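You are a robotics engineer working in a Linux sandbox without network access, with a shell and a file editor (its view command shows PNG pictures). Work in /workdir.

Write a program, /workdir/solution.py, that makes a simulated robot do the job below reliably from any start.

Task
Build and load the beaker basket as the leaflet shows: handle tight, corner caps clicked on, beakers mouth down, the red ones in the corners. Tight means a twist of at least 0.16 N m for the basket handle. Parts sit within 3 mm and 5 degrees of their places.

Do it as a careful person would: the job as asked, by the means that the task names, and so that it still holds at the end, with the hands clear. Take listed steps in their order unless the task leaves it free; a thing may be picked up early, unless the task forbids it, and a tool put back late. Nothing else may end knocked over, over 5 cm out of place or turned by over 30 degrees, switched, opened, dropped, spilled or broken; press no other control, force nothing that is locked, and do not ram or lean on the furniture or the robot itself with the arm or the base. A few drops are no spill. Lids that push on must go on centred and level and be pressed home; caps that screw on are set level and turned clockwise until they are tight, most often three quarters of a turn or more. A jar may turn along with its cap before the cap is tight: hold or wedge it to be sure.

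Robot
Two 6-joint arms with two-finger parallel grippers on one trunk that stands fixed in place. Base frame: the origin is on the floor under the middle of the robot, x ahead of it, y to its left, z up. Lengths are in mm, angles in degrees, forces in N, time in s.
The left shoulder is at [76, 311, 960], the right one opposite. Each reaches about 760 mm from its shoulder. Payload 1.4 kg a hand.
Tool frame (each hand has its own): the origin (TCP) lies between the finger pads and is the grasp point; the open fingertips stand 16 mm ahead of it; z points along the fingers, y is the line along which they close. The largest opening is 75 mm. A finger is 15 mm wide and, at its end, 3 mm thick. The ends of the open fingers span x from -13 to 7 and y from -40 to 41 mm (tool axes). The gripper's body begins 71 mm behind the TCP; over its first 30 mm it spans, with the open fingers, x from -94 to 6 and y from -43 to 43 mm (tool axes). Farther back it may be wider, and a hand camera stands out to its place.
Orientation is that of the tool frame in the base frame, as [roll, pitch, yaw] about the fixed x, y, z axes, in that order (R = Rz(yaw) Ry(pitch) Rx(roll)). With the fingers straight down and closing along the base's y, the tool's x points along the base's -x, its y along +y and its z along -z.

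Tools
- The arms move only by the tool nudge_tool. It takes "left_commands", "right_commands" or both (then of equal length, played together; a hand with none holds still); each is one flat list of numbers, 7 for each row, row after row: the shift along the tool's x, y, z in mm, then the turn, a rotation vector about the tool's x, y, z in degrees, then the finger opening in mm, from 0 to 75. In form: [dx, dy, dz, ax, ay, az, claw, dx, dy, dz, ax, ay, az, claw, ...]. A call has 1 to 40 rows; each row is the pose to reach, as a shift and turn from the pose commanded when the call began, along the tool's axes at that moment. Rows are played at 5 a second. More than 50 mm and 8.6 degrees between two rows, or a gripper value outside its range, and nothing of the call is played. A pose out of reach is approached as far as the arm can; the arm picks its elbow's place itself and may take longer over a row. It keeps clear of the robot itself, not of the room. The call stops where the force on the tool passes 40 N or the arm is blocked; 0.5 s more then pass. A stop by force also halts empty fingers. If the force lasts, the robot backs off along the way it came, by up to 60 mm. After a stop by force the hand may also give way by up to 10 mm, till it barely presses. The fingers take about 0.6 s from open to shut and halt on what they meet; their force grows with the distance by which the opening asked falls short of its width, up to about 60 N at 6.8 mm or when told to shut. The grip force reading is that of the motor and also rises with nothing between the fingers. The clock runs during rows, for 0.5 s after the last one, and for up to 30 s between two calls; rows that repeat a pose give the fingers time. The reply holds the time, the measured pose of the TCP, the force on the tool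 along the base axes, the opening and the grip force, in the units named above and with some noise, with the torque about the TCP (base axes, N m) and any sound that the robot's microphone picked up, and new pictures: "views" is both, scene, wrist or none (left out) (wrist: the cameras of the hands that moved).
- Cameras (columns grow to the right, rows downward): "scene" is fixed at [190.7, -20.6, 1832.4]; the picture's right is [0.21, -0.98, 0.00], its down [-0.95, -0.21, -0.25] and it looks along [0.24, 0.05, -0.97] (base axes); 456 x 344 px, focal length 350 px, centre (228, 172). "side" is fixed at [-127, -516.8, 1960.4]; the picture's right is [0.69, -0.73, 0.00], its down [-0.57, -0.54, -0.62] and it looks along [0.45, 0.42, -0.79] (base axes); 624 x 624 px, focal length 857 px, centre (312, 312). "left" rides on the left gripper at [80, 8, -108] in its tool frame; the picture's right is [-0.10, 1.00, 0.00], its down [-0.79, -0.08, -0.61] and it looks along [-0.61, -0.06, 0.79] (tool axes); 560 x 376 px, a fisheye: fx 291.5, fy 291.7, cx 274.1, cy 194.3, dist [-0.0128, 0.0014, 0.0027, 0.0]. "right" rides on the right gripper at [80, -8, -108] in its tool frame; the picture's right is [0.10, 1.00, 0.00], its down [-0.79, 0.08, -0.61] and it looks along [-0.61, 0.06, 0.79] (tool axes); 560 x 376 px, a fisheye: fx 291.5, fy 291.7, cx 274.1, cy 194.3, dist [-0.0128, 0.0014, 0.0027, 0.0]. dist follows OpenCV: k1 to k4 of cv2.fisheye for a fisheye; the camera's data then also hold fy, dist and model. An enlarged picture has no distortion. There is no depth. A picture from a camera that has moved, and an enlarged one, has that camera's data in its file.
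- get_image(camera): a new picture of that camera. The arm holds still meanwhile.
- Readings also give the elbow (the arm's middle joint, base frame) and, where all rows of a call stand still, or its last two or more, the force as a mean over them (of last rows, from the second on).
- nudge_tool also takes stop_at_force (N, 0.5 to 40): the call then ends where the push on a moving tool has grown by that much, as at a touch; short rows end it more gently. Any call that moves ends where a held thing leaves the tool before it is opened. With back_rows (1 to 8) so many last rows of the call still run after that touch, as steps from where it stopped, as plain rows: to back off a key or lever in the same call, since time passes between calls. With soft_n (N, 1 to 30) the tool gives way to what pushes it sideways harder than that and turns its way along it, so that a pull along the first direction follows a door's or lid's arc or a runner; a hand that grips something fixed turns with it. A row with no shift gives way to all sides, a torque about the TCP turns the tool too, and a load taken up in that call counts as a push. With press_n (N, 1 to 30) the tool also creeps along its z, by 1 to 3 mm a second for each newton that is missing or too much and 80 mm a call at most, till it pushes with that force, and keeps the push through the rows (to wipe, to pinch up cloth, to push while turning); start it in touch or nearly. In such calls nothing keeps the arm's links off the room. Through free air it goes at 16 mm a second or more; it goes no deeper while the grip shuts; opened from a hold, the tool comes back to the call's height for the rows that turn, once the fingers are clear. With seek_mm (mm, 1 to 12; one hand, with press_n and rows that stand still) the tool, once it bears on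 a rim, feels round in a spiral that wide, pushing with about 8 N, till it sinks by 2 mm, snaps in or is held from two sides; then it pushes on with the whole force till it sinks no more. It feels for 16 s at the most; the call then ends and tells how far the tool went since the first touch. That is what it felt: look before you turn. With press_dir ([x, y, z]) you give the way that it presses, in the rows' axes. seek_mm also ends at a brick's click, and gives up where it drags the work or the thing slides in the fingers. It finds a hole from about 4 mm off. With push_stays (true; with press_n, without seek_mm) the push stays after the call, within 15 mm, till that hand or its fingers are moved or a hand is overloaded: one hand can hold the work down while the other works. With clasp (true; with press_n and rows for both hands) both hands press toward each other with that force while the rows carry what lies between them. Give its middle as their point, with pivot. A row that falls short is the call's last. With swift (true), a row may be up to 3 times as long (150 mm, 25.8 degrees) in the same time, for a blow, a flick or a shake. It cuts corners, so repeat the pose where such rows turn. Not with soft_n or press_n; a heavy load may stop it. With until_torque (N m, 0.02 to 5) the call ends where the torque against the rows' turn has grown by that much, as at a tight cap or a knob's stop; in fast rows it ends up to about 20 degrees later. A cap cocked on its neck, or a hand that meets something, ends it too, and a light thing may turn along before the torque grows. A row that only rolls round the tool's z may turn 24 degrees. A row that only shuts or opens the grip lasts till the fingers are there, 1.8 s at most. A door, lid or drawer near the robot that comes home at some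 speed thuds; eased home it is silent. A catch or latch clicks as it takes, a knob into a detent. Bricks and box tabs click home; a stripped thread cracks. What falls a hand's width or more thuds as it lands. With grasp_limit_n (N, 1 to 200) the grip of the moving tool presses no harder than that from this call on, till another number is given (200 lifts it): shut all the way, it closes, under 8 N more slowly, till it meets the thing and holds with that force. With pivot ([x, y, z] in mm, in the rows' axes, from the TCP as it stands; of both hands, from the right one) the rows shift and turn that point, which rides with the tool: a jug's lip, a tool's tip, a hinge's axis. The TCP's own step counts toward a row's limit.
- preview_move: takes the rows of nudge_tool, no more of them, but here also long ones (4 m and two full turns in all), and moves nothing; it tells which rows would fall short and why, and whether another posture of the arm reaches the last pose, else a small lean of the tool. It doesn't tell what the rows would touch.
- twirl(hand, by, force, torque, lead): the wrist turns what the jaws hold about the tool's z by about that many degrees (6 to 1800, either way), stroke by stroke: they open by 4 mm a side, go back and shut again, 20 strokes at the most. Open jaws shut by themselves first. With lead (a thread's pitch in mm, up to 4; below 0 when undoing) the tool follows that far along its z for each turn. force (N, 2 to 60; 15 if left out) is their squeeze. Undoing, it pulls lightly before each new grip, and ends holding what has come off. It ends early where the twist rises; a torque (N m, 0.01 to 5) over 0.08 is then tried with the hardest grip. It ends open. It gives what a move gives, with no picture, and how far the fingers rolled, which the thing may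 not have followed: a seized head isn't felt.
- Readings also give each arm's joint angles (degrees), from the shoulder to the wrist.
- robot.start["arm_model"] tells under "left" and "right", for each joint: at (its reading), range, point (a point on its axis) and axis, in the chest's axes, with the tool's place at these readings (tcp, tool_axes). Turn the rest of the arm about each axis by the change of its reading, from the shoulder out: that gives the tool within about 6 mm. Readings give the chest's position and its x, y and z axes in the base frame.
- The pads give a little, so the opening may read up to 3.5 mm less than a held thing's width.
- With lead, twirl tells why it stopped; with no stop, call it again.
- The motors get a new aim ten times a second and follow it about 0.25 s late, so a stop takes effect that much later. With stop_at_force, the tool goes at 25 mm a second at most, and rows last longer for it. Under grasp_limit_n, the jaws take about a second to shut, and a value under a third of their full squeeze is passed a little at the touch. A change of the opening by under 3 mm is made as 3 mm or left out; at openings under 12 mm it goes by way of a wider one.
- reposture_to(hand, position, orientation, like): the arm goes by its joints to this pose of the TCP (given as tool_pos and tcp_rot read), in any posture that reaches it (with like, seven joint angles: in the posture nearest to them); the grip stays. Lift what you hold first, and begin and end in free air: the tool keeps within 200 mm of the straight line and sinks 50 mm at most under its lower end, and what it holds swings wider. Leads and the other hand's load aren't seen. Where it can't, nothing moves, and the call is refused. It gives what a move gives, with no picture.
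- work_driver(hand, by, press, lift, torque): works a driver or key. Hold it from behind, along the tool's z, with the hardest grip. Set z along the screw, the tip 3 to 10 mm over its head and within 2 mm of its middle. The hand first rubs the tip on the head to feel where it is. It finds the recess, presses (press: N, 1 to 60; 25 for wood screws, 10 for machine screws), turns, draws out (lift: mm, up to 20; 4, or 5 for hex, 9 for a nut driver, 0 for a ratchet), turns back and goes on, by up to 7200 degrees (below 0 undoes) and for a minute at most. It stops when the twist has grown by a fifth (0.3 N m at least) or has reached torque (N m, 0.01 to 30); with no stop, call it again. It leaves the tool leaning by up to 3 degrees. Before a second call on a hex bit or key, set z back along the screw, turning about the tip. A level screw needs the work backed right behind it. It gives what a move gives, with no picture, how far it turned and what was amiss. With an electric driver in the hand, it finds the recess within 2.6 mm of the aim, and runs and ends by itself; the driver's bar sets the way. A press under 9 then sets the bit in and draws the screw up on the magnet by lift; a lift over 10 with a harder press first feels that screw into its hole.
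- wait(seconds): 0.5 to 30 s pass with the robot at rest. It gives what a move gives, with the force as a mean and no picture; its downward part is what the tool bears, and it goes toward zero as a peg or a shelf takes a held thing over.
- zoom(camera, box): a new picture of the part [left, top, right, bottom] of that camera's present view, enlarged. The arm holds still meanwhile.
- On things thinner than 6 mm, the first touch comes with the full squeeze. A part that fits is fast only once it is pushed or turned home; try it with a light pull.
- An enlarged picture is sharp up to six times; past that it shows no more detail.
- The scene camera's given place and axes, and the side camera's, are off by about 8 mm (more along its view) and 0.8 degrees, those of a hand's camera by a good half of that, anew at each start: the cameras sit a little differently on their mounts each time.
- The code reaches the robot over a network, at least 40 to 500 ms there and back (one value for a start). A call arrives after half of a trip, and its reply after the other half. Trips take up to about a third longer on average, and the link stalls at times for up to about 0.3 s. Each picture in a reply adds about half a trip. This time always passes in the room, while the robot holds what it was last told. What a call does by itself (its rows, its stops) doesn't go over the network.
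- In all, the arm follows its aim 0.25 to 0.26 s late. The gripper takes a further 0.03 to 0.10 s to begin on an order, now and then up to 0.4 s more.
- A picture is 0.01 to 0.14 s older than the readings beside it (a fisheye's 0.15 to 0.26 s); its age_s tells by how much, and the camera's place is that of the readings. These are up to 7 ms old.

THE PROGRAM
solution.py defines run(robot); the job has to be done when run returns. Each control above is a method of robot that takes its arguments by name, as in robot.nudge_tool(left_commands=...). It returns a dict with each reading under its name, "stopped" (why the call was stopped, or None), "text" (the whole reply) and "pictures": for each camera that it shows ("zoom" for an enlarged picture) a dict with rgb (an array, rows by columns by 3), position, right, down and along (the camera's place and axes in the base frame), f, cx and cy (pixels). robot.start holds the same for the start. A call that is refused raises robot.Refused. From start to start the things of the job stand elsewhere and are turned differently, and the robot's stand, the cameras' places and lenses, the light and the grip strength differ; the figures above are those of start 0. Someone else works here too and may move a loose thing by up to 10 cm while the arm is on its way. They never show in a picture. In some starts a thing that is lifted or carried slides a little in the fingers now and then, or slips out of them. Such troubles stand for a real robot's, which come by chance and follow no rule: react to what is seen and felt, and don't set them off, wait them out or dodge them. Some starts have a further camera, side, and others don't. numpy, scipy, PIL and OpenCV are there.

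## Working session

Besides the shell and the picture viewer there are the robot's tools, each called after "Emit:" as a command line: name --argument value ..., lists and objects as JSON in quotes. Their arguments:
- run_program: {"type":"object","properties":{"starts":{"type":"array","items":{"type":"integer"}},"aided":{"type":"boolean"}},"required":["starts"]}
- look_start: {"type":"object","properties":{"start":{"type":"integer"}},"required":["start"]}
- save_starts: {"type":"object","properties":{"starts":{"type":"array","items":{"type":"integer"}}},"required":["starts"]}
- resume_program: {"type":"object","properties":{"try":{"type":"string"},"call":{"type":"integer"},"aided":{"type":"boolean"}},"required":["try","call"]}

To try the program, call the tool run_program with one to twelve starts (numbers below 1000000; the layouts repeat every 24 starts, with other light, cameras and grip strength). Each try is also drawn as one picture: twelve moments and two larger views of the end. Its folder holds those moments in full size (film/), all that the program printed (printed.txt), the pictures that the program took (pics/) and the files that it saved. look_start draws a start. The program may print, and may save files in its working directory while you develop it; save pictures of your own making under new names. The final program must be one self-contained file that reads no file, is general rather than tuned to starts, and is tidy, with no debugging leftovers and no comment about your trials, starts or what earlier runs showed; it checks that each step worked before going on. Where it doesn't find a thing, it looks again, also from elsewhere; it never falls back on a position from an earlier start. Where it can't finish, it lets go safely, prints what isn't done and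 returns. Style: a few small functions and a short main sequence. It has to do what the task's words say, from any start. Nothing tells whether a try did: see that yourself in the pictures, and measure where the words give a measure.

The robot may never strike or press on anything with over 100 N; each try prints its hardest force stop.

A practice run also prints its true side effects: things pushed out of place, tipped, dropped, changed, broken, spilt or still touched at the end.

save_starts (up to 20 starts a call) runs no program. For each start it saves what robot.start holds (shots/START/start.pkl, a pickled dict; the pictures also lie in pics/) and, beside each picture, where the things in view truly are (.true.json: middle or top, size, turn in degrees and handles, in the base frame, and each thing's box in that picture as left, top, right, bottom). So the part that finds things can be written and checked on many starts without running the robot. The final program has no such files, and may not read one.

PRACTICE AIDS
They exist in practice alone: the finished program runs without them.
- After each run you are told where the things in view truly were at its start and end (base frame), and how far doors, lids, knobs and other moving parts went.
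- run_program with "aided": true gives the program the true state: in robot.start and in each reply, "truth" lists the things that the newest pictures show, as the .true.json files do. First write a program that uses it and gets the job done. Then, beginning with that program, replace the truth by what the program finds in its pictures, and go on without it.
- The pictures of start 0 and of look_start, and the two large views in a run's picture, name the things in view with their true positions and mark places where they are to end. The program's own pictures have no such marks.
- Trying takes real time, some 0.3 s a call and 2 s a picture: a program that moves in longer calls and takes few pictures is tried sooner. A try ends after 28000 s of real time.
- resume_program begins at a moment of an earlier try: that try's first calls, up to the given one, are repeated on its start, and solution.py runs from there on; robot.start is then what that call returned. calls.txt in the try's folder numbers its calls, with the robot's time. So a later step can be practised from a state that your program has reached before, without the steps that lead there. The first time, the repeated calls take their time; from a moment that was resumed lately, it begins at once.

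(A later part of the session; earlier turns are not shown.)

```bash
cd /workdir && cat src/f_arm.py
```

```text
# ---------------------------------------------------------------- an arm

LIMITS = np.array([(-140, 165), (-80, 110), (24, 168), (-84, 84), (8, 172), (-113, 113)], float)
STIFFNESS = np.radians([80, 80, 80, 12, 10, 10]) * 1000
SAG = np.array([0, 1.7, .7, 2.5, 2, 2]) / 1000
PAD = np.array([-1, 0, 9.])
PARK = np.array([-40, 6, 98, 74, 90, -40.])
FRICTION = np.array([[.5, 1.15, .9, .8, .75, .7], [.5, 1.55, 1.1, 1.1, .8, .7]])
MODEL_USUAL = np.r_[np.zeros(18), .2, .05]
MODEL_SPREAD = np.r_[[2] * 6, 3, 3, 7, [.4] * 3, 20, 20, 15, .4, .4, 1.5, .1, .05]
FINGER = np.array([(16, 3, -7), (10, 3.4, -12), (4, 4, -17), (-4, 4.8, -24), (-13, 6, -32), (-23, 8.5, -40), (-34, 13, -50),
                   (-46, 20, -60), (-55, 25, -68), (-71, 26, -94)])  # sections: z, thickness, x of the back edge


def hand_shape(opening, T):
    slices = [box(z0, z1, (6 - back) / 2, thick / 2, (6 + back) / 2, side * (opening + thick) / 2)
              for (z1, _, _), (z0, thick, back) in zip(FINGER, FINGER[1:]) for side in (-1, 1)]
    return Thing('hand', T, slices + [box(-101, -71, 50, 47, -44), box(-190, -101, 32, 32, -44)])


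def hand_balls(opening):
    """Balls (x, y, z, radius) that fill the fingers, their slides, the gripper and its camera."""
    balls = [(x, side * (opening + thick) / 2, z - 1.5, thick / 2) for z, thick, back in FINGER[:-1] for side in (-1, 1)
             for x in np.linspace(6 - thick / 2, back + thick / 2, 5)]
    balls += [(x, side * (opening / 2 + y), -61, 9) for x in (-87, -74) for y in (7, 19) for side in (-1, 1)]
    balls += [(x, y, -86, 17) for x in (-79, -56, -32, -9) for y in (-33, -11, 11, 33)]
    balls += [(-44, 0, z, 34) for z in (-115, -145, -175)] + [(x, 0, -122, 9) for x in (5, 25, 45, 65)]
    return np.array(balls + [(86, y, -118, 19) for y in (-7, 7)], float)


def rod(a, b, half):
    z = unit(b - a)
    y = unit(np.cross(z, X + Y))
    return Thing('link', pose(np.c_[np.cross(y, z), y, z], a), [box(-half, norm(b - a) + half, half, half)])


class Arm:
    """Moves in joint space with its friction made up for, and learns where its hand truly is."""

    def __init__(self, robot, side):
        self.robot, self.side, self.sign = robot, side, 1 if side == 'right' else -1
        self.lens = robot.start['pictures'][side]
        self.foot = np.r_[robot.start['arm_model'][side]['point'][0][:2], robot.start['chest position'][2]]
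        self.base, self.model, self.fix, self.sightings = pose(p=self.foot), MODEL_USUAL.copy(), np.eye(4), []
        self.drags, self.balks = [], []
        self.q, self.slack, self.claw, self.held, self.sounds = None, np.zeros(6), 75, None, ''
        self.read(robot.start)
        self.mount = inv(self.nominal(self.q)) @ View(self.lens).told
        self.reset(PARK)

    def nominal(self, q):
        return shifted(links(q, self.sign)[0], self.foot)

    def read(self, reply):
        """Takes the joint angles from a reply, sharpened by the places of tool and elbow."""
        q = np.array(reply[self.side + '_joint angles'])[JOINTS]
        T, points, axes = links(q, self.sign)
        upper = np.cross(axes, points[2] - points) * np.c_[[1, 1, 0, 0, 0, 0]]
        J = np.radians(np.c_[np.cross(axes, T[:3, 3] - points), upper])
        miss = np.r_[reply[self.side + '_tool_pos'] - T[:3, 3], reply[self.side + '_elbow'] - points[2]]
        q += np.linalg.solve(J @ J.T + 9 * np.eye(6), J @ (miss - np.tile(self.foot, 2)))
        if self.q is not None:
            self.slack = np.clip(self.slack + (self.q - q) / .25, -1, 1)
        self.q, self.width, self.reply = q, reply[self.side + '_gripper_width'], reply

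    def errors(self, q, slack, model):
        """How far the joints truly stand from their readings: offsets, play and sag."""
        T, points, axes = links(q, self.sign)
        middle = T[..., None, :3, 3] + (T[..., :3, :3] @ (-40, 0, -85))[..., None, :]
        lever = np.cross(middle - points, axes)[..., 2]
        return model[:6] + np.r_[model[18], [model[19]] * 5] * slack + SAG * lever

    def stand(self, model):
        return nudged(self.base, model[12:18], np.zeros(3))

    def camera(self, q, slack, model):
        T = links(q + self.errors(q, slack, model), self.sign)[0]
        return self.stand(model) @ T @ self.mount @ pose(rot(model[9:12]), model[6:9])

    def chain(self, q):
        """True tool pose, joint points and joint axes at joint readings q."""
        T, points, axes = links(q + self.errors(q, self.slack, self.model), self.sign)
        stand = self.fix @ self.stand(self.model)
        return stand @ T, apply(stand, points), axes @ stand[:3, :3].T

    @property
    def tool(self):
        return self.chain(self.q)[0]

    def solve(self, T):
        q = solve_links(inv(self.fix @ self.stand(self.model)) @ T, self.sign)
        return q - self.errors(q - self.model[:6], self.slack, self.model)

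    def jacobian(self, q, point):
        """Shift of a point of the hand (mm) and turn (degrees) for a degree of each joint."""
        _, points, axes = self.chain(q)
        return np.c_[np.radians(np.cross(axes, point - points)), axes].T

    def bodies(self):
        T, points, _ = self.chain(self.q)
        return [hand_shape(self.width, T)] + [rod(a, b, 36) for a, b in zip(points[1:4], points[2:5])]

    def learn(self, view, known):
        """Fits joint errors, camera mount and base to all sightings of the basket."""
        doubt = inv(known + 1e-6 * np.eye(6)) + np.diag(np.square([.4, .4, .4, .1, .1, .1]))
        self.sightings.append((self.q, self.slack, view.pose, np.linalg.cholesky(inv(doubt)).T))
        q, slack, seen, white = map(np.array, zip(*self.sightings))

        def misses(model):
            D = seen @ inv(self.camera(q, slack, model))
            return (white @ np.c_[D[:, :3, 3], rotvec(D[:, :3, :3])][..., None])[..., 0]

        for _ in range(3):
            miss = misses(self.model)
            weight = np.repeat(1 / (1 + (norm(miss) / 6) ** 2 * (len(q) > 5)), 6)
            J = np.array([(miss - misses(self.model + .01 * e)).ravel() * 100 for e in np.eye(20)])
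            self.model += np.linalg.solve(J * weight @ J.T + np.diag(MODEL_SPREAD ** -2.),
                                          J @ (weight * miss.ravel()) + (MODEL_USUAL - self.model) / MODEL_SPREAD ** 2)
        self.fix = view.pose @ inv(self.camera(self.q, self.slack, self.model))

    def picture(self, points):
        """An enlarged picture from the hand's camera that spans these points as far as it can."""
        C = self.fix @ self.camera(self.q, self.slack, self.model)
        Q = apply(inv(C), points)
        angle = np.minimum(np.arctan2(norm(Q[:, :2]), Q[:, 2]), .75)
        uv = (self.lens['cx'], self.lens['cy']) + self.lens['f'] * angle[:, None] * unit(Q[:, :2])
        view = zoom(self.robot, self.side, uv)
        view.pose, view.screens = C, [hand_shape(self.width, self.tool)]
        return view

    def reset(self, q):
        """Makes q the commanded posture, whatever was commanded before."""
        T = self.nominal(q)
        angles = Rotation.from_matrix(T[:3, :3]).as_euler('xyz', degrees=True)
        try:
            self.read(self.robot.reposture_to(hand=self.side, position=T[:3, 3].tolist(), orientation=angles.tolist(),
                                              like=np.insert(q, 2, 0).tolist()))
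            self.sent = np.array(q)
        except self.robot.Refused:
            self.sent = self.q

    def send(self, commands, **options):
        """Plays joint commands, five a second."""
        commands, rows = np.vstack([self.sent, commands]), []
        commands[1:] = np.clip(commands[1:], LIMITS[:, 0] - (3, 3, 7, 3, 3, 3), LIMITS[:, 1] + 3)
        T = self.nominal(commands)
        D = inv(T[:-1]) @ T[1:]
        for a, b, parts in zip(commands, commands[1:], np.maximum(norm(D[:, :3, 3]) / 44, norm(rotvec(D[:, :3, :3])) / 7.8)):
            rows += list(np.linspace(a, b, int(parts) + 2)[1:])
        for part in np.array_split(rows, (len(rows) - 1) // 40 + 1):
            D = inv(self.nominal(self.sent)) @ self.nominal(part)
            steps = np.c_[D[:, :3, 3], rotvec(D[:, :3, :3]), np.full(len(D), self.claw)]
            reply = self.robot.nudge_tool(**{self.side + '_commands': steps.ravel().tolist()}, **options)
            self.read(reply)
            self.sent = part[-1]
            self.sounds += reply.get('heard', '')
            if 'left the tool' in reply['text']:
                self.held = None
            if reply['stopped'] or 'out of reach' in reply['text']:
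                self.reset(self.q)
                raise Trouble(reply['stopped'] or 'a pose was out of reach')

    def drag(self, q, ways):
        """What the commands have to lead by for the joints to move these ways, from what it took in like postures."""
        total, count = FRICTION.copy(), np.ones((2, 6))
        for posture, felt, lead in self.drags:
            weight = (.03 + 2 * np.exp(-(norm(posture - q) / 28) ** 2)) * np.array([felt > 0, felt < 0])
            total, count = total + weight * lead * felt, count + weight
        forth, back = total / count
        return (np.sign(ways) * (forth + back) + forth - back) / 2

    def lead(self, q, force, point=PAD):
        """What the commands have to lead by for a point of the tool to push with a force."""
        return np.degrees(force @ self.jacobian(q, apply(self.chain(q)[0], point))[:3]) / STIFFNESS

    def glide(self, path, pace=1., **options):
        """Follows joint waypoints from where the arm stands."""
        path = np.vstack([self.q, path])
        shift = norm(np.diff(self.nominal(path)[:, :3, 3], axis=0))
        length = np.r_[0, np.cumsum(np.maximum(np.abs(np.diff(path, axis=0)).max(1) / 6, shift / 36) + 1e-6)]
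        share = np.linspace(0, 1, int(1.2 * length[-1] / pace) + 4)
        share -= .13 * np.sin(2 * np.pi * share)
        rows = np.array([np.interp(share * length[-1], length, joint) for joint in path.T]).T
        ways, run = np.zeros((len(rows), 6)), np.zeros(6)
        for k, step in enumerate(np.diff(rows, axis=0) * (np.ptp(path, axis=0) > .08), 1):
            run = np.where(run * step < -1e-6, 0, run) + step
            ways[k] = run
        drag = self.drag(rows[-1], ways)
        commands = rows + drag
        self.send([*commands[1:], commands[-1], rows[-1] + drag[0]], **options)
        if pace >= .5:
            self.drags.append((self.q, np.sign(run) * (np.abs(run) > .7), drag[-1] + np.clip(rows[-1] - self.q, -.8, .8)))

    def line(self, goals, pace=1., **options):
        """Takes the tool straight to a pose, or through several."""
        stops = [self.tool, *np.reshape(goals, (-1, 4, 4))]
        path = self.solve(np.array([nudged(A, t * offset(B, A, A[:3, 3]), A[:3, 3])
                                    for A, B in zip(stops, stops[1:]) for t in np.linspace(.2, 1, 5)]))
        if reachable(path[-1]) < -2:
            raise Trouble('a place is out of reach')
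        self.glide(path[reachable(path) > -6], pace, **options)

    def align(self, goal, point, within, yaw=0., level=3.):
        """Brings the tool to a pose till a point that it carries is within so many mm of its place, seen from above.

        The last millimetres are left to the wrist, and the height to the shoulder: their steps are the finest.
        """
        weights, spare = np.array([1, 1, .4, .3, .3, .3 + yaw]), np.zeros(6)
        for attempt in range(9):
            here = apply(self.tool @ inv(goal), point)
            miss, leeway = offset(goal, self.tool, here), within * (1 + attempt / 10)
            if norm(miss[:2]) < leeway and abs(miss[5]) * yaw < leeway and abs(miss[2]) < level and norm(miss[3:5]) < 1.8:
                return
            if norm(miss[:2]) > 6 or abs(miss[2]) > 9 or norm(miss[3:5]) > 1.8:
                self.line(goal, .5)
                if norm(miss[:3]) > 10 and norm(apply(self.tool @ inv(goal), point) - here) < 1.5:
                    raise Trouble('something is in the way of the hand')
                continue
            J = self.jacobian(self.q, here) * (0, abs(miss[2]) > level - .4, 0, 1, 1, 1)
            step = np.linalg.lstsq(J * weights[:, None], miss * weights)[0]
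            ask, before = (step + spare * (spare * step > 0)) * (np.abs(step) > .1), self.q
            self.glide(self.q + ask, .5)
            spare = np.clip(ask - (self.q - before), -.4, .4) * (np.abs(self.q - before) < .15)

    def push(self, force, point, sweep=np.zeros((3, 3))):
        """Pushes with a point of the tool, adds these side forces one after the other, and eases off."""
        onward = np.linalg.solve(self.jacobian(self.q, apply(self.tool, point)), np.r_[unit(force), 0, 0, 0])
        lead = self.lead(self.q, force, point) + self.drag(self.q, onward) * np.minimum(np.abs(onward) / .04, 1) * (0, 1, 0, 0, 0, 0)
        ramp = np.linspace(0, 1, int(norm(force) / 4) + 3)[1:, None]
        ease = np.linspace(1, 0, int(norm(force) / 10) + 2)[1:, None]
        self.send(self.q + np.vstack([ramp * lead, [lead + self.lead(self.q, side, point) for side in sweep], ease * lead]))

    def rise(self, height):
        """Takes the fingers straight up to a height, or as far as they get; what they hold may hang 35 mm lower."""
        low = self.tool[2, 3]
        if self.held:
            low = min(low, apply(self.tool @ self.held[0], np.vstack(self.held[1].hulls))[:, 2].min() + 35)
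        goals = shifted(self.tool, np.linspace(0, height - low, 9)[1:, None] * Z)
        goals = goals[reachable(self.solve(goals)) > -1]
        if height > low + 5 and len(goals):
            self.line(goals[-1], .6)

    def holds(self):
        return self.held is not None and self.width > 1.5

    def grip(self, opening, limit=200):
        self.claw = opening
        self.send([self.sent] * 2, grasp_limit_n=limit)

    def clearance(self, q, opening, things, load=None, table=True):
        """Least room between the arm in postures q and the table or the things; load is (pose in hand, thing)."""
        T, points, _ = self.chain(np.atleast_2d(q))
        balls = hand_balls(opening)
        if load:
            skin = apply(load[0], np.vstack([load[1].skin(), np.vstack(load[1].hulls)[::5 if load[1].round else 1]]))
            balls = np.vstack([balls, np.c_[skin, np.zeros(len(skin))]])
        P = np.concatenate([apply(T, balls[:, :3]), points[:, 3:5], points[:, 2:4].mean(1, keepdims=True)], 1)
        radius = np.broadcast_to(np.r_[balls[:, 3], 40, 40, 40], P.shape[:2])
        room = P[..., 2] - radius if table else np.full(radius.shape, 25.)
        for thing in things:
            corners = thing.points()
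            near = ((P > corners.min(0) - 65) & (P < corners.max(0) + 65)).all(-1) & (P[..., 2] - radius < corners[:, 2].max() + 25)
            room[near] = np.minimum(room[near], thing.distance(P[near]) - radius[near])
        return np.minimum(room.min(1), 25)

    def travel(self, goal, things):
        """Goes to a posture, as high over the things as it takes; away from both ends it keeps more room."""
        self.fix, trials = np.eye(4), []
        heights = self.chain(np.array([self.q, goal]))[0][:, 2, 3]
        for height in (0, 130, 170, 210, 250, 300):
            a, b = np.maximum(height - heights, 0)[:, None] / 7.5 * (0, -1, 0, 1, 0, 0) + (self.q, goal)
            path = np.clip(np.vstack([np.linspace(self.q, a, 5), np.linspace(a, b, 30), np.linspace(b, goal, 5)]), *LIMITS.T)
            room = np.minimum(self.clearance(path, max(self.width, 0), things, self.held), body_room(path))
            gone = np.r_[0, np.cumsum(norm(np.diff(self.nominal(path)[:, :3, 3], axis=0)))] / 5
            need = np.minimum(np.minimum(room[0] + gone, room[-1] + gone[-1] - gone), 22) - 2
            trials.append(((room - need).min(), room, path))
            if trials[-1][0] >= 0:
                break
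        _, room, path = max(trials, key=lambda trial: trial[0])
        if room.min() < min(room[0], room[-1], 7) - 2:
            raise Trouble('no free way')
        self.glide(path)


def body_room(q):
    """Room that the hand has to spare toward the robot's own stand and shoulder."""
    P = apply(links(q, 1)[0], [(76, 0, -129), (-62, 0, -88)])
    stand, shoulder = outside(P[..., 0] - 89, P[..., 2] + 118), outside(norm(P[..., :2]) - 31, P[..., 2] - 48)
    return (np.minimum(stand, shoulder) - (47, 88)).min(-1)


def reachable(q):
    """About how many degrees the postures keep from the joints' limits and the robot's body; below 0 where they are beyond."""
    return np.minimum(np.minimum(q - LIMITS[:, 0], LIMITS[:, 1] - q).min(-1), body_room(q) / 3)


def zoom(robot, camera, uv):
    size = np.array(robot.start['pictures'][camera]['rgb'].shape[1::-1])
    low = np.clip(uv.min(0) - 6, 0, size - 50)
    high = np.clip(uv.max(0) + 6, low + 50, size)
    return View(robot.zoom(camera=camera, box=[int(v) for v in (*low, *high)])['pictures']['zoom'])
```

```bash
cd /workdir && cat src/h_cell.py src/j_main.py
```

```text
# ---------------------------------------------------------------- the work cell

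def around(centre, half, height=0):
    return np.array([(a * half, b * half, z) for a, b in CORNERS + SIDES for z in (0, height)]) + centre


class Cell:
    """The two arms, the fixed cameras and what is known of the things on the table."""

    def __init__(self, robot):
        self.robot, self.rng = robot, np.random.default_rng(0)
        self.arms = [Arm(robot, 'right'), Arm(robot, 'left')]
        self.cameras, self.loose, self.built, self.tight = {}, [], [], False
        self.basket, self.places = Thing('basket'), leaflet_places()

    def things(self, but=None):
        return [thing for thing in [self.basket, LEAFLET] + self.built + self.loose if thing is not but]

    def part_at(self, place):
        return next((thing for thing in self.built if norm(thing.centre - place.centre) < 15), None)

    def undone(self):
        """The places that still need work, in their order."""
        return [place for place in self.places if not self.part_at(place) or place.kind == 'black' and not self.tight]

    def book(self, thing, place):
        """Counts a loose thing as built in if it sits in this place; a cap has to click as well."""
        if sits(thing, place) and place.kind != 'green':
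            thing.pose = thing.pose if thing.round else place.pose
            self.loose.remove(thing)
            self.built.append(thing)

    def within_basket(self, thing):
        return np.abs(apply(inv(self.basket.pose), thing.centre)[:2]).max() < POST + 5

    def park(self, but=None):
        for arm in self.arms:
            if arm is not but and np.abs(arm.q - PARK).max() > 5:
                arm.travel(PARK, self.things())

    def fixed_view(self, camera, points, to_basket=None):
        whole = View(self.robot.start['pictures'][camera])
        to_basket = self.cameras[camera] if to_basket is None else to_basket
        whole.pose = to_basket @ whole.told
        view = zoom(self.robot, camera, whole.px(points))
        view.pose = to_basket @ view.told
        view.screens = [body for arm in self.arms for body in arm.bodies() if self.cameras]
        return view

    def register(self, camera, to_basket, half):
        """Finds the basket from a fixed camera; the first that sees it gives the arms their first guess."""
        view = self.fixed_view(camera, around(0, half), to_basket)
        if not find_basket(view, 1, half + 50):
            return False
        view = self.fixed_view(camera, around(0, 115, RIM), view.pose @ inv(view.told))
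        match_basket(view, (3, 2, 1.5, 1), [20, 20, 20, 1, 1, 1])
        self.cameras[camera] = to_basket = view.pose @ inv(view.told)
        if len(self.cameras) == 1:
            R = turn(2, rotvec(to_basket[:3, :3])[2])
            for arm in self.arms:
                arm.base = pose(R, R @ (arm.foot - inv(to_basket)[:3, 3]))
        return True

    def register_cameras(self):
        areas = [((480, 0), 250)] + [((x, y), 160) for x in (480, 380, 600) for y in (0, -170, 170)]
        for camera in [name for name in ('scene', 'side') if name in self.robot.start['pictures']]:
            guesses = [(T, half) for T in self.cameras.values() for half in (150, 220)]
            for to_basket, half in guesses or [(pose(p=-np.r_[middle, TABLE_GUESS]), half) for middle, half in areas]:
                if self.register(camera, to_basket, half):
                    break
        if not self.cameras:
            raise Trouble('the basket was not found')

    def vantages(self, arm, target, low, high, tilts=(0, 45), count=600):
        """Postures, well over the things, from which the hand's camera has the target in view."""
        draw = self.rng.uniform
        R = aim(draw(-100, 100, count), draw(*tilts, count), draw(-20, 20, count))
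        ray = unit(np.c_[draw(-.3, .3, count), draw(-.45, -.1, count), np.ones(count)])
        ray = (R @ arm.mount[:3, :3] @ ray[..., None])[..., 0]
        eye = target + ray * (draw(low, high, count) / np.minimum(ray[:, 2], -.01))[:, None]
        T = pose(R, eye - R @ arm.mount[:3, 3])
        q = arm.solve(T)
        q = q[(reachable(q) > 3) & (ray[:, 2] < -.55) & (T[:, 2, 3] > 150) & (T[:, 0, 3] < 70) & (q[:, 1] > 5)
              & (q[:, 0] > -30) & (q[:, 0] < 60) & (np.abs(q[:, 4] - 90) < 50)]
        return q[arm.clearance(q, 75, self.things()) > 20] if len(q) else q

    def calibrate(self, arm):
        """Shows the basket to the hand's camera in postures that differ as much as they can."""
        self.park(but=arm)
        choice = self.vantages(arm, np.zeros(3), 190, 290, count=3000)
        tour = [np.median(choice, 0)]
        for _ in range(12):
            tour.append(choice[np.min([norm((choice - q) / choice.std(0)) for q in tour], 0).argmax()])
        first, spare = tour[1:8], tour[8:]
        for q in [choice[norm(choice - tour[0]).argmin()]] + sorted(first, key=lambda q: q[5]) + spare:
            arm.travel(q, self.things())
            view = arm.picture(around(0, 105 if arm.sightings else 125, RIM))
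            found = find_basket(view, 6)
            if found:
                arm.learn(view, found[0])
            if len(arm.sightings) >= 8:
                return
        raise Trouble(f'the {arm.side} hand could not get its bearings')

    def overview(self, arm, target, half=170):
        """A wide picture of a part of the table from a hand's camera."""
        self.park(but=arm)
        choice = self.vantages(arm, np.r_[target, 0], 290, 380, tilts=(-25, 5))
        if not len(choice):
            return []
        arm.travel(choice[norm((choice - choice.mean(0)) / (choice.std(0) + 1)).argmin()], self.things())
        return [self.hand_view(arm, around(np.r_[target, 0], half, 60))]

    def table_views(self, *strips):
        return [self.fixed_view(camera, around((15, y, 0), 215, 70)) for camera in self.cameras for y in strips]

    def missing(self, kind):
        return COUNTS[kind] - sum(thing.kind == kind for thing in self.loose + self.built)

    def seek(self, views, fallen):
        for kind in COUNTS:
            while self.missing(kind) > 0 and (thing := search(kind, views, self.things(), fallen)):
                self.loose.append(thing)
        for thing in self.loose:
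            refit(thing, views, self.things(thing), (4, 3), resting_spread(thing, 10))

    def check_place(self, views, place):
        """Looks whether a part stands in the place that was worked on last."""
        thing = Thing(place.kind, place.pose)
        if not self.part_at(place) and refit(thing, views, self.things(), (4, 3, 2), resting_spread(thing, 3))[0] > .55:
            self.loose.append(thing)
            self.book(thing, place)

    def survey(self):
        """Finds all loose things anew, looking from more places while some are missing."""
        views = []
        self.follow_basket()
        for targets in ([(30, -210), (30, 210)], [(-130, -60), (130, 60)], [(130, -130), (-100, 230), (0, -1)]):
            for target in targets:
                views += self.overview(self.arms[int(target[1] > 0)], target)
            self.park()
            self.loose, seen = [], views + self.table_views(-150, 160)
            self.check_place(seen, self.undone()[0])
            for fallen in (False, True):
                self.seek(seen + self.table_views(*[280] * fallen), fallen)
                if not any(self.missing(kind) for kind in COUNTS):
                    return

    def inspect(self):
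        """Looks at the beakers in the basket; those that don't sit well count as loose again."""
        self.park()
        views = self.follow_basket()
        views = self.overview(self.arms[0], self.basket.pose[:2, 3], 125) + views
        for place in self.places:
            thing = self.part_at(place)
            if thing and place.kind in ('red', 'blue'):
                share, length = refit(thing, views, self.things(thing), (5, 3, 2, 1.5), resting_spread(thing, 3))
                if length > 20 and (share < .3 or not sits(thing, place, 2.6)):
                    self.built.remove(thing)
                    self.loose.append(thing)

    def follow_basket(self):
        """Moves the basket, with all that is in it, to where the fixed cameras have it; gives their views."""
        was = self.basket.pose
        views = [self.fixed_view(camera, around(was[:3, 3], 118, 85)) for camera in self.cameras]
        outside = self.loose + [arm.held[1] for arm in self.arms if arm.held]

        def trial(T, views):
            return locate_basket(views, T, outside + [Thing(thing.kind, T @ inv(was) @ thing.pose) for thing in self.built])

        T, share = trial(was, views)
        for doubt, reach in ((.65, 18), (.4, 108)):
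            if share < doubt:
                wide = [self.fixed_view(camera, around(was[:3, 3], 220, 85)) for camera in self.cameras] if reach > 50 else views
                found = max((trial(guess, wide) for guess in basket_guesses(wide, was, reach)), key=lambda found: found[1])
                if found[1] > max(share + .1, .5):
                    T, share = found
        push = T @ inv(was)
        if share > .4 and norm(apply(push, self.basket.points()) - self.basket.points()).max() > .8:
            for thing in [self.basket] + self.built + self.places:
                thing.pose = push @ thing.pose
        return views

    def hand_view(self, arm, points):
        """A picture from the hand's camera, set right by as much of the basket as it shows."""
        view = arm.picture(points)
        guess, others = view.pose, self.built + self.loose + ([arm.held[1]] if arm.held else [])
        known, agree = match_basket(view, (4, 2.5, 1.5), [1.5, 1.5, 1.5, .25, .25, .25], self.basket, others)
        if agree.sum() > 60 and agree.mean() > .45 or agree.sum() > 25 and agree.mean() > .55:
            arm.learn(view, known)
        else:
            view.pose = guess
        view.screens = [hand_shape(arm.width, arm.tool)]
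        return view

    def close_views(self, arm, thing):
        points = thing.centre + (thing.points() - thing.centre) * (1 + 25 / thing.radius)
        views = self.follow_basket()
        if not self.within_basket(thing):
            views = [self.fixed_view(camera, points) for camera in self.cameras]
        return [self.hand_view(arm, np.vstack([points, around(thing.centre * (1, 1, 0), 45)]))] + views

    def approaches(self, thing, moved, leaving=False, partners=None, more=()):
        """Each arm's approach to a thing, with the grips that also serve at the other end of the move."""
        others = [*self.things(moved), *more] + [RACK] * thing.round
        allowed = [np.isfinite(partner.cost) for partner in partners] if partners else [True, True]
        return [Approach(arm, thing, others, leaving, some) for arm, some in zip(self.arms, allowed)]

    def free_spots(self, thing, count):
        """The thing at rest in places on the table that have room around them; one that has fallen may also lie."""
        others, ways, spots = self.things(thing) + [RACK], list(resting_poses(thing.kind, not stands(thing))), []
        for _ in range(100 * count):
            way = self.rng.permutation(ways[int(thing.kind != 'black' and not stands(thing) and self.rng.random() < .8)])[0]
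            spot = Thing(thing.kind, shifted(way, np.r_[self.rng.uniform(*TABLE), 0]))
            skin = apply(spot.pose, spot.skin())
            if (np.clip(skin[:, :2], *TABLE) == skin[:, :2]).all():
                spots.append((min(other.distance(skin).min() for other in others), spot))
        spots = sorted(spots, key=lambda spot: -min(spot[0], 28))[:count]
        return [spot for room, spot in spots if room > 10]

    def relays(self, thing, place):
        """Moves of a thing to spots on the table, each with what it costs to get on to the place that way."""
        takes, leaves = self.approaches(thing, thing), self.approaches(place, thing, True)
        for spot in self.free_spots(thing, 10 if stands(thing) else 50):
            move = best_move(takes, self.approaches(spot, thing, True, takes))
            if np.isfinite(move.cost):
                onward = best_move(self.approaches(spot, thing, False, leaves), leaves).cost
                move.cost = 4 + .5 * move.cost + min(onward, 60 + spot.centre[0] / 10)
                yield move

    def early_moves(self):
        """Moves that fetch a cap from behind the basket before the dividers and the handle bar the way."""
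        for cap in self.loose:
            if cap.kind == 'green' and cap.centre[0] > POST:
                now, later = [min(take.cost.min() for take in self.approaches(cap, cap, more=more)) for more in ([], self.places[:5])]
                if later > max(now + 2, 6):
                    return list(self.relays(cap, self.places[5]))
        return []

    def plan(self, place):
        """The best way to bring a loose thing to a place, or else a move that makes the work easier."""
        things = [thing for thing in self.loose if thing.kind == place.kind]
        things = ([thing for thing in things if norm(thing.centre - place.centre) < 30]
                  or [thing for thing in things if self.within_basket(thing)] or things)
        if not things:
            raise Trouble(f'no {NAMES[place.kind]} was found')
        moves = self.early_moves()
        if not moves:
            takes = [take for thing in things for take in self.approaches(thing, thing)]
            moves = [best_move(takes, self.approaches(place, things[0] if len(things) == 1 else None, True))]
            if moves[0].cost > EASY and place.round:
                moves += self.relays(min(takes, key=lambda take: take.cost.min()).thing, place)
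        move = min(moves, key=lambda move: move.cost)
        if not np.isfinite(move.cost):
            raise Trouble(f'no way to bring a {NAMES[place.kind]} to its place')
        return move


def stands(thing):
    return thing.pose[2, 2] > .9


def sits(thing, place, slack=2.):
    """Whether a part is in its place, as far as the pictures can tell; they show heights and a divider's ends less well."""
    miss = (thing.centre - place.centre) @ place.pose[:3, :3] * (1 if place.round else .3, 1, .4)
    return norm(miss) < (slack if place.kind in ('red', 'blue') else 4) and thing.pose[2, 2] > np.cos(np.radians(4))


def leaflet_places():
    """Where the parts belong, in the leaflet's order; of a kind the far ones come first."""
    places = [Thing('yellow', pose(p=(0, side * SLOT, FLOOR))) for side in (1, -1)]
    places += [Thing('teal', pose(turn(2, 90), (side * SLOT, 0, FLOOR))) for side in (1, -1)]
    places += [Thing('black', pose(p=BOSS * Z))] + [Thing('green', pose(p=(a * POST, b * POST, RIM))) for a, b in CORNERS]
    cells = sorted(CORNERS + SIDES, key=lambda cell: (-cell[0], cell[1]))
    return places + [Thing('red' if a and b else 'blue', pose(p=(a * CELL, b * CELL, FLOOR))) for a, b in cells]


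TABLE_GUESS, TABLE, EASY = 745, ((-175, -280), (90, 290)), 12
COUNTS = {'red': 4, 'blue': 4, 'yellow': 2, 'teal': 2, 'green': 4, 'black': 1}
NAMES = {'red': 'red beaker', 'blue': 'blue beaker', 'yellow': 'yellow divider', 'teal': 'teal divider',
         'green': 'corner cap', 'black': 'handle'}


# ---------------------------------------------------------------- the job

SETTERS = {'yellow': set_divider, 'teal': set_divider, 'black': set_handle, 'green': set_cap, 'red': set_beaker, 'blue': set_beaker}


def fill(cell, place):
    """Brings a part to its place, or to a spot from which that is easier; a posture in which this fails is noted."""
    move = cell.plan(place)
    arm = move.arm
    arm.balks.append(arm.solve(move.start @ move.grip))
    take(cell, move)
    arm.balks[-1] = arm.solve(move.end @ move.grip)
    for attempt in range(4):
        if attempt == 3:
            move.reverse()
        try:
            if attempt:
                arm.rise(CLEAR)
            else:
                arm.line(shifted(arm.tool, LIFT * rising(move.start)), .6)
            (SETTERS[place.kind] if move.place is place else set_down)(cell, move)
            break
        except Trouble as trouble:
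            if not arm.holds() or attempt == 3:
                raise
            print('Trying again:', trouble)
    release(cell, move)
    arm.balks.pop()


def let_go(cell):
    """Sets down whatever is still held, opens the hands and takes them clear."""
    for arm in cell.arms:
        if arm.holds():
            with suppress(Trouble):
                arm.line(shifted(arm.tool, (8 - arm.tool[2, 3]) * Z), .3, stop_at_force=8)
        arm.held = None
        with suppress(Trouble):
            if arm.claw == 0:
                arm.grip(min(arm.width + 12, 75))
            arm.rise(CLEAR)
    cell.park()


def build(cell):
    """Works through the leaflet; after a setback it clears its hands and looks over the table anew."""
    tries, lost = Counter(), True
    while cell.undone():
        place = cell.undone()[0]
        tries[place] += 1
        if tries[place] > 10:
            raise Trouble(f'a {NAMES[place.kind]} could not be put in place')
        try:
            if lost:
                let_go(cell)
                cell.survey()
                lost = False
            if cell.part_at(place):
                tighten(cell, cell.part_at(place))
            else:
                fill(cell, place)
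            if not cell.undone():
                cell.inspect()
        except Trouble as trouble:
            print('Setback:', trouble)
            lost = True


def run(robot):
    cell = Cell(robot)
    try:
        cell.register_cameras()
        for arm in cell.arms:
            cell.calibrate(arm)
        build(cell)
    except (Trouble, robot.Refused) as trouble:
        print('Giving up:', trouble)
    with suppress(Trouble, robot.Refused):
        let_go(cell)
    left = [NAMES[place.kind] for place in cell.undone()]
    print('Not done: ' + ', '.join(left) if left else 'The basket is built and loaded.')
```

```bash
cd /workdir && cat src/i_skills.py; cat tmp/p4.py; cat dev/mk.sh dev/x1.py dev/x7.py
```

```text
# ---------------------------------------------------------------- taking and placing

CLEAR = 125
SQUEEZE = {'yellow': 40, 'teal': 40, 'red': 18, 'blue': 18, 'green': 50, 'black': 45}


def nearest(poses, T):
    return poses[np.argmin([norm(rotvec(one[:3, :3] @ T[:3, :3].T)) for one in poses])]


def take(cell, move):
    """Looks at the thing from close by and grips it."""
    arm, thing = move.arm, move.thing
    cell.park(but=arm)
    arm.claw, arm.sounds = move.opening, ''
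    up = rising(move.start)
    arm.travel(arm.solve(shifted(move.start @ move.grip, 45 * up)), cell.things())
    before = thing.centre
    share, _ = refit(thing, cell.close_views(arm, thing), cell.things(thing), (7, 4, 2, 2), resting_spread(thing, 4))
    if share < .4 or norm(thing.centre - before) > 8:
        raise Trouble(f'the {NAMES[thing.kind]} is not where it was')
    move.start = nearest(stances(thing), move.start)
    grip = move.start @ move.grip
    point = apply(grip, PAD)
    arm.align(shifted(grip, 24 * up), point + 24 * up, 1.2)
    arm.line(grip, .5)
    arm.align(grip, point, 1.5)
    arm.grip(0, SQUEEZE[thing.kind])
    if not .7 * WIDTHS[thing.kind] - 1 < arm.width < 1.15 * WIDTHS[thing.kind] + 3.5:
        raise Trouble(f'the grip on the {NAMES[thing.kind]} failed')
    arm.held = centred(inv(arm.tool) @ move.start, thing), thing
    cell.loose.remove(thing)


def centred(in_hand, thing):
    """The pose in the hand once the fingers have squared the thing up between them."""
    centre = apply(in_hand, Z * thing.height / 2)
    if thing.round:
        R = rot(-np.degrees(np.arcsin(in_hand[1, 2])) * unit(np.cross(in_hand[:3, 2], Y)))
    else:
        R = rot(np.degrees(np.cross(in_hand[:3, 1], Y)) * np.sign(in_hand[1, 1]))
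    T = pose(R, PAD - R @ PAD) @ in_hand
    return shifted(T, -Y * apply(T, Z * thing.height / 2)[1])


def measure_held(cell, arm):
    """Finds the held thing in the pictures; it counts as having slid only where that fits them clearly better."""
    in_hand, thing = arm.held
    thing.pose = arm.tool @ in_hand
    views = cell.close_views(arm, thing)
    axes, trials = np.kron(np.eye(2), arm.tool[:3, :3]), []
    still = [2.5, 1, 2.5, .3, .6, .3] if thing.round else [2.5, 1.5, 2.5, 1, 4, 1]
    for spread, reaches, doubt in ((still, (4, 2.5, 2, 1.5), 0), ([8, 1.5, 8, 3, 12, 3], (14, 8, 4, 2, 1.5), .15 if thing.round else .04)):
        thing.pose = arm.tool @ in_hand
        share = refit(thing, views, cell.things(), reaches, axes @ np.diag(1 / np.square(spread)) @ axes.T)[0]
        trials.append((share - doubt, thing.pose))
    share, thing.pose = max(trials, key=lambda trial: trial[0])
    if share < .25:
        raise Trouble(f'the {NAMES[thing.kind]} is not seen in the hand')
    arm.held = inv(arm.tool) @ thing.pose, thing


def holding(move, rise=0., turn_by=np.eye(4)):
    """The tool pose that puts the held thing so high over its place; a round thing keeps its turn."""
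    (in_hand, thing), end = move.arm.held, move.end
    if thing.round and abs(end[2, 2]) > .9:
        D = (move.arm.tool @ in_hand)[:3, :3].T @ end[:3, :3]
        end = end @ pose(turn(2, np.degrees(np.arctan2(D[0, 1] - D[1, 0], D[0, 0] + D[1, 1]))))
    return shifted(end @ turn_by, rise * Z) @ inv(in_hand)


def foot(move):
    """Where the held thing's foot is, seen from its place."""
    return (inv(move.end) @ move.arm.tool @ move.arm.held[0])[:3, 3]


def height(move):
    return (move.end[:3, :3] @ foot(move))[2]


def hover(cell, move, rise, within, turn_by=np.eye(4)):
    """Holds the thing so high over its place, by the pictures."""
    arm = move.arm
    for _ in range(3):
        aimed = shifted(move.end @ turn_by, rise * Z)[:3, 3]
        arm.align(holding(move, rise, turn_by), aimed, within, 0 if move.thing.round else 1.5, min(rise - .5, 3))
        measure_held(cell, arm)
        if norm((arm.tool @ arm.held[0] - move.end @ turn_by)[:2, 3]) < within + .6:
            return


def circling(force, turns=2):
    """Side forces that go round and grow."""
    return np.vstack([np.tile(ring(8), (turns, 1)) * np.linspace(.3, 1, 8 * turns)[:, None] * force, np.zeros((2, 3))])


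def carry(cell, move, rise):
    arm = move.arm
    arm.travel(arm.solve(shifted(move.end, rise * Z) @ inv(arm.held[0])), cell.things())
    measure_held(cell, arm)


def release(cell, move):
    """Opens the fingers, draws back and looks where the thing has come to rest; a cap's click is proof enough."""
    arm, thing = move.arm, move.thing
    clicked = thing.kind == 'green' and 'snap' in arm.sounds
    thing.pose = move.end if clicked else shifted(arm.tool @ arm.held[0], -Z * height(move) * (thing.kind != 'black'))
    arm.held = None
    (cell.built if clicked else cell.loose).append(thing)
    arm.grip(arm.width + 11.5)
    arm.line(shifted(arm.tool, 45 * Z), .6)
    if not clicked:
        if refit(thing, cell.close_views(arm, thing), cell.things(thing), (6, 3, 2, 1.5), resting_spread(thing, 4))[0] < .4:
            raise Trouble(f'the {NAMES[thing.kind]} is not where it was let go')
        if move.place in cell.places:
            cell.book(thing, move.place)


def set_divider(cell, move):
    """Dips one end into its slot, slides it up to the wall, levels the divider and presses it down."""
    arm, depth = move.arm, RIM - FLOOR
    carry(cell, move, depth + 24)
    first = max((1, -1), key=lambda side: arm.solve(holding(move, depth, pose(turn(1, 6 * side))))[2])
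    for side in (first, first, -first, first, -first):
        dipped = pose(turn(1, 6 * side), (-1.5 * side, 0, 0))
        hover(cell, move, depth + 16, .8, dipped)
        against = pose(p=(5 * side, 0, 0))
        arm.line([holding(move, depth, dipped), holding(move, depth, against @ dipped), holding(move, depth - 14, against)], .25)
        measure_held(cell, arm)
        if move.thing.points()[::2, 2].max() < RIM - 3:
            arm.line(holding(move, 0), .4)
            arm.push(-8 * Z, PAD)
            measure_held(cell, arm)
            if height(move) < 4:
                return
        arm.line(holding(move, depth + 16), .4)
    raise Trouble('the divider does not go into its slots')


def set_beaker(cell, move):
    """Lowers the beaker into its cell, centres it just over the floor and lets it down along the shoulder's arc."""
    arm = move.arm
    carry(cell, move, LIFT + 4)
    hover(cell, move, LIFT, 1.5)
    arm.line(holding(move, 5), .5)
    arc = arm.jacobian(arm.q, move.end[:3, 3])[:3, 1] @ move.end[:3, :3]
    hover(cell, move, 2.5, .7, pose(p=arc / arc[2] * (2.5, 2.5, 0)))
    arm.push(-2 * Z, PAD)


def press_home(move):
    """Presses harder and harder, as long as the cap stays on its peg, till a snap is heard."""
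    arm = move.arm
    with suppress(Trouble):
        for force in (12, 17, 22, 27, 32):
            if 'snap' not in arm.sounds and norm(foot(move)[:2]) < 5 and -4.5 < height(move) < 5:
                arm.push(-force * Z, PAD)


def set_cap(cell, move):
    """Wiggles the cap onto its peg and presses it home; where it sticks, the next try aims to the other side.

    One that is down on its peg without a click is let go, to be gripped anew.
    """
    arm, beside = move.arm, np.zeros(3)
    carry(cell, move, 30)
    for _ in range(5):
        hover(cell, move, PEG - RIM + 4, .6, pose(p=beside))
        arm.line(holding(move, 4, pose(p=beside)), .3)
        for side, inward in ((2, 0), (3, 1), (3.5, 1.5)):
            if height(move) > 2.5 and norm(foot(move)[:2]) < 4 and 'snap' not in arm.sounds:
                to_peg = move.end[:3, :3] @ -unit(foot(move) * (1, 1, 0))
                arm.push(-1.5 * side * Z, arm.held[0][:3, 3], circling(side) + inward * to_peg)
        if 'snap' not in arm.sounds:
            measure_held(cell, arm)
            press_home(move)
        if 'snap' in arm.sounds or norm(foot(move)) < 3:
            return
        beside = np.clip((beside - foot(move)) * (.7, .7, 0), -2.5, 2.5)
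        arm.line(shifted(arm.tool, (PEG - RIM + 7 - height(move)) * Z), .4)
    raise Trouble('the cap does not click on')


def set_handle(cell, move):
    arm = move.arm
    carry(cell, move, LIFT + 4)
    hover(cell, move, LIFT - 4, 1.5)
    for _ in range(5):
        hover(cell, move, STUD - BOSS + 6, .8)
        arm.line(holding(move, 2), .3)
        if height(move) > 7:
            arm.push(-2 * Z, arm.held[0][:3, 3], circling(1))
        measure_held(cell, arm)
        if height(move) < 7:
            return
        arm.line(holding(move, STUD - BOSS + 8), .4)
    raise Trouble('the handle does not go onto its stud')


def set_down(cell, move):
    carry(cell, move, LIFT)
    move.arm.line(holding(move, 8), .5)
    move.arm.line(holding(move, -1), .3)


# ---------------------------------------------------------------- screwing the handle on

ON_KNOB, TIGHT = np.array([-2, 0, 5.]), .25


def on_knob(handle, yaw, tilt):
    R = aim(yaw, tilt)
    return pose(R, apply(handle.pose, KNOB * Z) - R @ ON_KNOB)


def best_stroke(cell, handle):
    """The arm, tilt and yaws that give a long clockwise turn of the knob with the hand nearly upright."""
    strokes, yaws = [], np.arange(126, -127, -7)
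    for arm in cell.arms:
        for tilt in range(5, 56, 5):
            q = arm.solve(on_knob(handle, yaws, tilt))
            good = (reachable(q) > 8) & (q[:, 2] > 58) & (arm.clearance(q, 55, cell.things(handle)) > 10)
            for part in np.split(yaws, np.flatnonzero(np.diff(good)) + 1):
                if good[yaws == part[0]]:
                    spare = max(len(part) - 20, 0) // 2
                    strokes.append((min(len(part), 20) - tilt / 5, arm, tilt, part[spare:len(part) - spare]))
    if not strokes:
        raise Trouble('the handle is out of reach')
    return max(strokes, key=lambda stroke: stroke[0])[1:]


def stroke(arm, handle, tilt, yaws, twists):
    """Turns the knob step by step, bearing down so that the basket stays put; tells whether it has come tight."""
    yaw = yaws[0]
    while yaw > yaws[-1]:
        free = np.median(twists)
        yaw = max(yaw - (3 if max(twists[-3:]) > free + TIGHT / 3 else 12), yaws[-1])
        T = on_knob(handle, yaw, tilt)
        q = arm.solve(shifted(T, np.clip((apply(arm.tool, ON_KNOB) - apply(T, ON_KNOB))[2], -4, 4) * Z))
        arm.send([q + arm.drag(q, q - arm.q) + arm.lead(q, -9 * Z)] * 2)
        twists.append(arm.reply[arm.side + '_ft_torque'][2])
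        if twists[-1] > free + TIGHT and twists[-2] > free + TIGHT / 2:
            return True
    return False


def tighten(cell, handle):
    """Turns the knob clockwise, stroke by stroke, till the twist has risen well over what counts as tight."""
    arm, tilt, yaws = best_stroke(cell, handle)
    cell.park(but=arm)
    arm.claw, twists = 55, [.05] * 4
    arm.travel(arm.solve(shifted(on_knob(handle, yaws[0], tilt), 40 * Z)), cell.things())
    for _ in range(2500 // np.ptp(yaws)):
        if refit(handle, cell.close_views(arm, handle), cell.things(handle), (5, 3, 2), [3, 3, 2, 3, 3, 1])[0] < .3:
            cell.built.remove(handle)
            raise Trouble('the handle has left its stud')
        arm.align(on_knob(handle, yaws[0], tilt), apply(handle.pose, KNOB * Z), 1.)
        arm.grip(0, SQUEEZE['black'])
        cell.tight = stroke(arm, handle, tilt, yaws, twists)
        arm.send([arm.q])
        arm.grip(55)
        if cell.tight:
            return arm.rise(CLEAR + 30)
        arm.line(on_knob(handle, yaws[::-1], tilt))
    raise Trouble('the handle does not come tight')


exec(open('/workdir/dev/lib.py').read())
for start in map(int, sys.argv[1:]):
    c = Cell.__new__(Cell); c.arms = fake_arms(start); c.rng = np.random.default_rng(0); c.basket, c.places, c.built, c.tight = Thing('basket'), leaflet_places(), [], False
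    c.loose = true_things(start); rows = []; t0 = time.time()
    for k, t in enumerate([t for t in c.loose if t.kind == 'red']): t.kind = 'red' if k % 2 else 'blue'
    for place in c.places:
        for _ in range(4):
            try: m = c.plan(place)
            except Trouble as e: rows.append(place.kind[0] + ('-' if 'was found' in str(e) else ' NOWAY')); c.built.append(place); break
            rows.append('%s%s%.0f%s' % (m.thing.kind[0], m.arm.side[0].upper(), m.cost, ('(%.0f,%.0f)' % m.rooms) * int(min(m.rooms) < 2)) + '>' * (m.place is not place)); m.thing.pose = m.end
            if m.place is place: c.loose.remove(m.thing); c.built.append(m.thing); break
    print(start, ' '.join(rows), '%.0fs' % (time.time() - t0), flush=True)
#!/bin/bash
cd /workdir; cat src/[a-z]_*.py > solution.py; if [ -n "$1" ]; then cat dev/dbg.py >> solution.py; for f in "$@"; do cat dev/$f.py >> solution.py; done; fi; python3 -m py_compile solution.py; wc -l solution.py
def main(robot): job(robot)
def main(robot):
    st = robot.start
    c = restore(robot, '023_start35', 205)
    arm = c.arms[0]; arm.read(st)
    P(arm.q, apply(arm.tool, PAD))
    for cam in c.cameras:
        for half, mid in ((110, (-20, -150, 0)), (50, (0, -110, 30))):
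            v = c.fixed_view(cam, around(np.array(mid, float), half, 70)); keep(v, 'x')
```

```bash
cd /workdir && cat dev/lib.py | head -80; grep -v -E "learn|stops so far" runs/027_start31/out.txt | grep -E "PLAN|PRINT|CHECKPOINT|TRUE" | tail -30
```

```text
import glob, pickle, time, sys, os, json
for _f in sorted(glob.glob('/workdir/src/[a-z]_*.py')): exec(compile(open(_f).read(), _f, 'exec'))
np.set_printoptions(precision=2, suppress=True, linewidth=220)
def draw(v, P, col=(0, 0, 255), im=None, k=2, r=9):
    im = cv2.resize(v.rgb[..., ::-1], None, fx=k, fy=k, interpolation=cv2.INTER_CUBIC) if im is None else im
    for u in (v.px(P) + .5) * k - .5:
        if np.abs(u).max() < 5000: cv2.circle(im, tuple(np.round(u * 8).astype(int)), r, col, -1, cv2.LINE_AA, 3)
    return im
def sheet(ims, cols, w, out='/workdir/tmp/a.png', names=None):
    T = []
    for i, im in enumerate(ims):
        s = w / max(im.shape[:2]); t = cv2.resize(im, None, fx=s, fy=s, interpolation=cv2.INTER_AREA)
        if names: cv2.putText(t, str(names[i]), (3, 14), 0, .5, (0, 255, 255), 1)
        T.append(t)
    rows = []
    for i in range(0, len(T), cols):
        h = max(t.shape[0] for t in T[i:i + cols]); r = np.zeros((h, w * cols, 3), 'u1')
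        for j, t in enumerate(T[i:i + cols]): r[:t.shape[0], j * w:j * w + t.shape[1]] = t[:, :w]
        rows.append(r)
    cv2.imwrite(out, np.vstack(rows))
def load_views(run, ids=None):
    out = []
    with open(f'/workdir/runs/{run}/views.pkl', 'rb') as f:
        while True:
            try: d = pickle.load(f)
            except EOFError: return out
            if ids is not None and len(out) not in ids:
                out.append(None)
                if len(out) > max(ids): return out
                continue
            v = View(dict(rgb=cv2.imdecode(d['png'], 1), f=d['f'], cx=d['middle'][0] + .5, cy=d['middle'][1] + .5, position=d['told'][:3, 3], right=d['told'][:3, 0], down=d['told'][:3, 1], along=d['told'][:3, 2]))
            v.pose, v.tag, v.t, v.blur = d['pose'], d['tag'], d['t'], d.get('blur', .8); v.screens = [Thing(*s) for s in d['screens']]; out.append(v)
def show(v, things, k=1):
    im = cv2.resize(v.rgb[..., ::-1], None, fx=k, fy=k, interpolation=cv2.INTER_CUBIC)
    for t in things:
        P, _ = outline(t, v)
        if len(P): draw(v, P[v.shows(P, [o for o in things if o is not t])], (255, 0, 255), im, k, 5)
    return im
def truth_of(start):
    out = {}
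    for f in glob.glob(f'/workdir/shots/{start % 24}/pics/*.true.json'):
        for t in json.load(open(f))['things']: out[tuple(t['centre'])] = t
    return list(out.values())
def basket_of(start):
    c = min((t['centre'] for t in truth_of(start) if t['name'] == 'divider'), key=lambda c: c[1])
    return np.array([round((c[0] - 60) / 50) * 50 - 5, round((c[1] + 220) / 50) * 50 + 40, 742.])
def fake_arms(start):
    st = pickle.load(open('/workdir/shots/0/start.pkl', 'rb')); Arm.reset = lambda s, q: None; out = []
    for side in ('right', 'left'):
        A = Arm(type('R', (), dict(start=st)), side); A.base = pose(p=A.foot - basket_of(start)); out.append(A)
    return out
KNOBS = [74, 133, 3, 68, 80, -5, 0, 90, -130, -74, 67, 39, -8, 18, -54, -160, 155, -89, 180, -4, 128, -78, 18, 39]
def true_things(start, flip=0):
    B = basket_of(start); out = []; n = 0
    for t in sorted(truth_of(start), key=lambda t: -t['centre'][1]):
        c = np.array(t['centre']) - B
        if t['name'] == 'divider': kind = 'yellow' if n < 2 else 'teal'; n += 1; R = turn(2, t['yaw']) @ turn(0, -t['tilt'] if t['tilt'] < 90 else 0)
        elif 'beaker' in t['name']: kind, R = 'red', np.eye(3)
        elif 'cap' in t['name']: kind, R = 'green', np.eye(3)
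        else: kind, R = 'black', turn(2, KNOBS[start % 24] + 180 * flip) @ turn(1, 88 if t['tilt'] > 85 else 82)
        th = Thing(kind); th.pose = pose(R, c - R @ th.centre); out.append(th)
    extra = json.load(open('/workdir/dev/caps.json')).get(str(start % 24))
    return out + ([Thing('green', pose(p=extra + [0]))] if extra else [])
 193.1 PLAN yellow [ -0.67 -31.04   6.  ]  right from [  49.65 -121.18   26.04] tilt 30 cost 6.2 at [ 0.  0. 42.] rooms [ 2.05 23.34] open 17.0 q [ 31.  55.  70.  32. 113.  26.] [ 40.  52.  72.  31. 110.  34.]
 246.2   TRUE divider [ -1. -31.  32.] yaw 0.0 tilt 0
 246.2 CHECKPOINT 129 2
 246.2 PLAN teal [30.28  0.01  6.  ]  right from [  66.05 -214.24   30.11] tilt 45 cost 6.6 at [ 0.  0. 42.] rooms [12.52  7.23] open 24.0 q [ 18.  39. 106.  -9. 103.  10.] [ 29.  62.  58.  34.  53. -54.]
 302.6   TRUE divider [30. -2. 32.] yaw 90.0 tilt 0
 302.6 CHECKPOINT 168 3
 302.6 PLAN teal [-32.02  -0.59   6.  ]  right from [  65.34 -261.98   29.8 ] tilt 30 cost 3.4 at [ 0.  0. 42.] rooms [12.5  13.06] open 24.0 q [11. 43. 90. 17. 97.  8.] [ 37.  54.  68.  38.  68. -51.]
 358.0   TRUE divider [-32.  -2.  32.] yaw 90.0 tilt 0
 358.0 CHECKPOINT 207 4
 358.0 PRINT Setback: no way to bring a handle to its place
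 394.8 CHECKPOINT 221 4
 394.8 PRINT Setback: no way to bring a handle to its place
 425.4 CHECKPOINT 233 4
 425.4 PRINT Setback: no way to bring a handle to its place
 458.9 CHECKPOINT 245 4
 458.9 PRINT Setback: no way to bring a handle to its place
 492.6 CHECKPOINT 257 4
 492.6 PRINT Setback: no way to bring a handle to its place
 527.1 CHECKPOINT 269 4
 527.1 PRINT Setback: no way to bring a handle to its place
 562.4 CHECKPOINT 281 4
 562.4 PRINT Setback: no way to bring a handle to its place
 593.1 CHECKPOINT 293 4
 593.1 PRINT Setback: no way to bring a handle to its place
 626.5 CHECKPOINT 305 4
 626.5 PRINT Setback: no way to bring a handle to its place
 660.2 CHECKPOINT 317 4
 660.2 PRINT Setback: no way to bring a handle to its place
 660.2 PRINT Giving up: a handle could not be put in place
 660.2 PRINT Not done: handle, corner cap, corner cap, corner cap, corner cap, red beaker, blue beaker, red beaker, blue beaker, blue beaker, red beaker, blue beaker, red beaker
```

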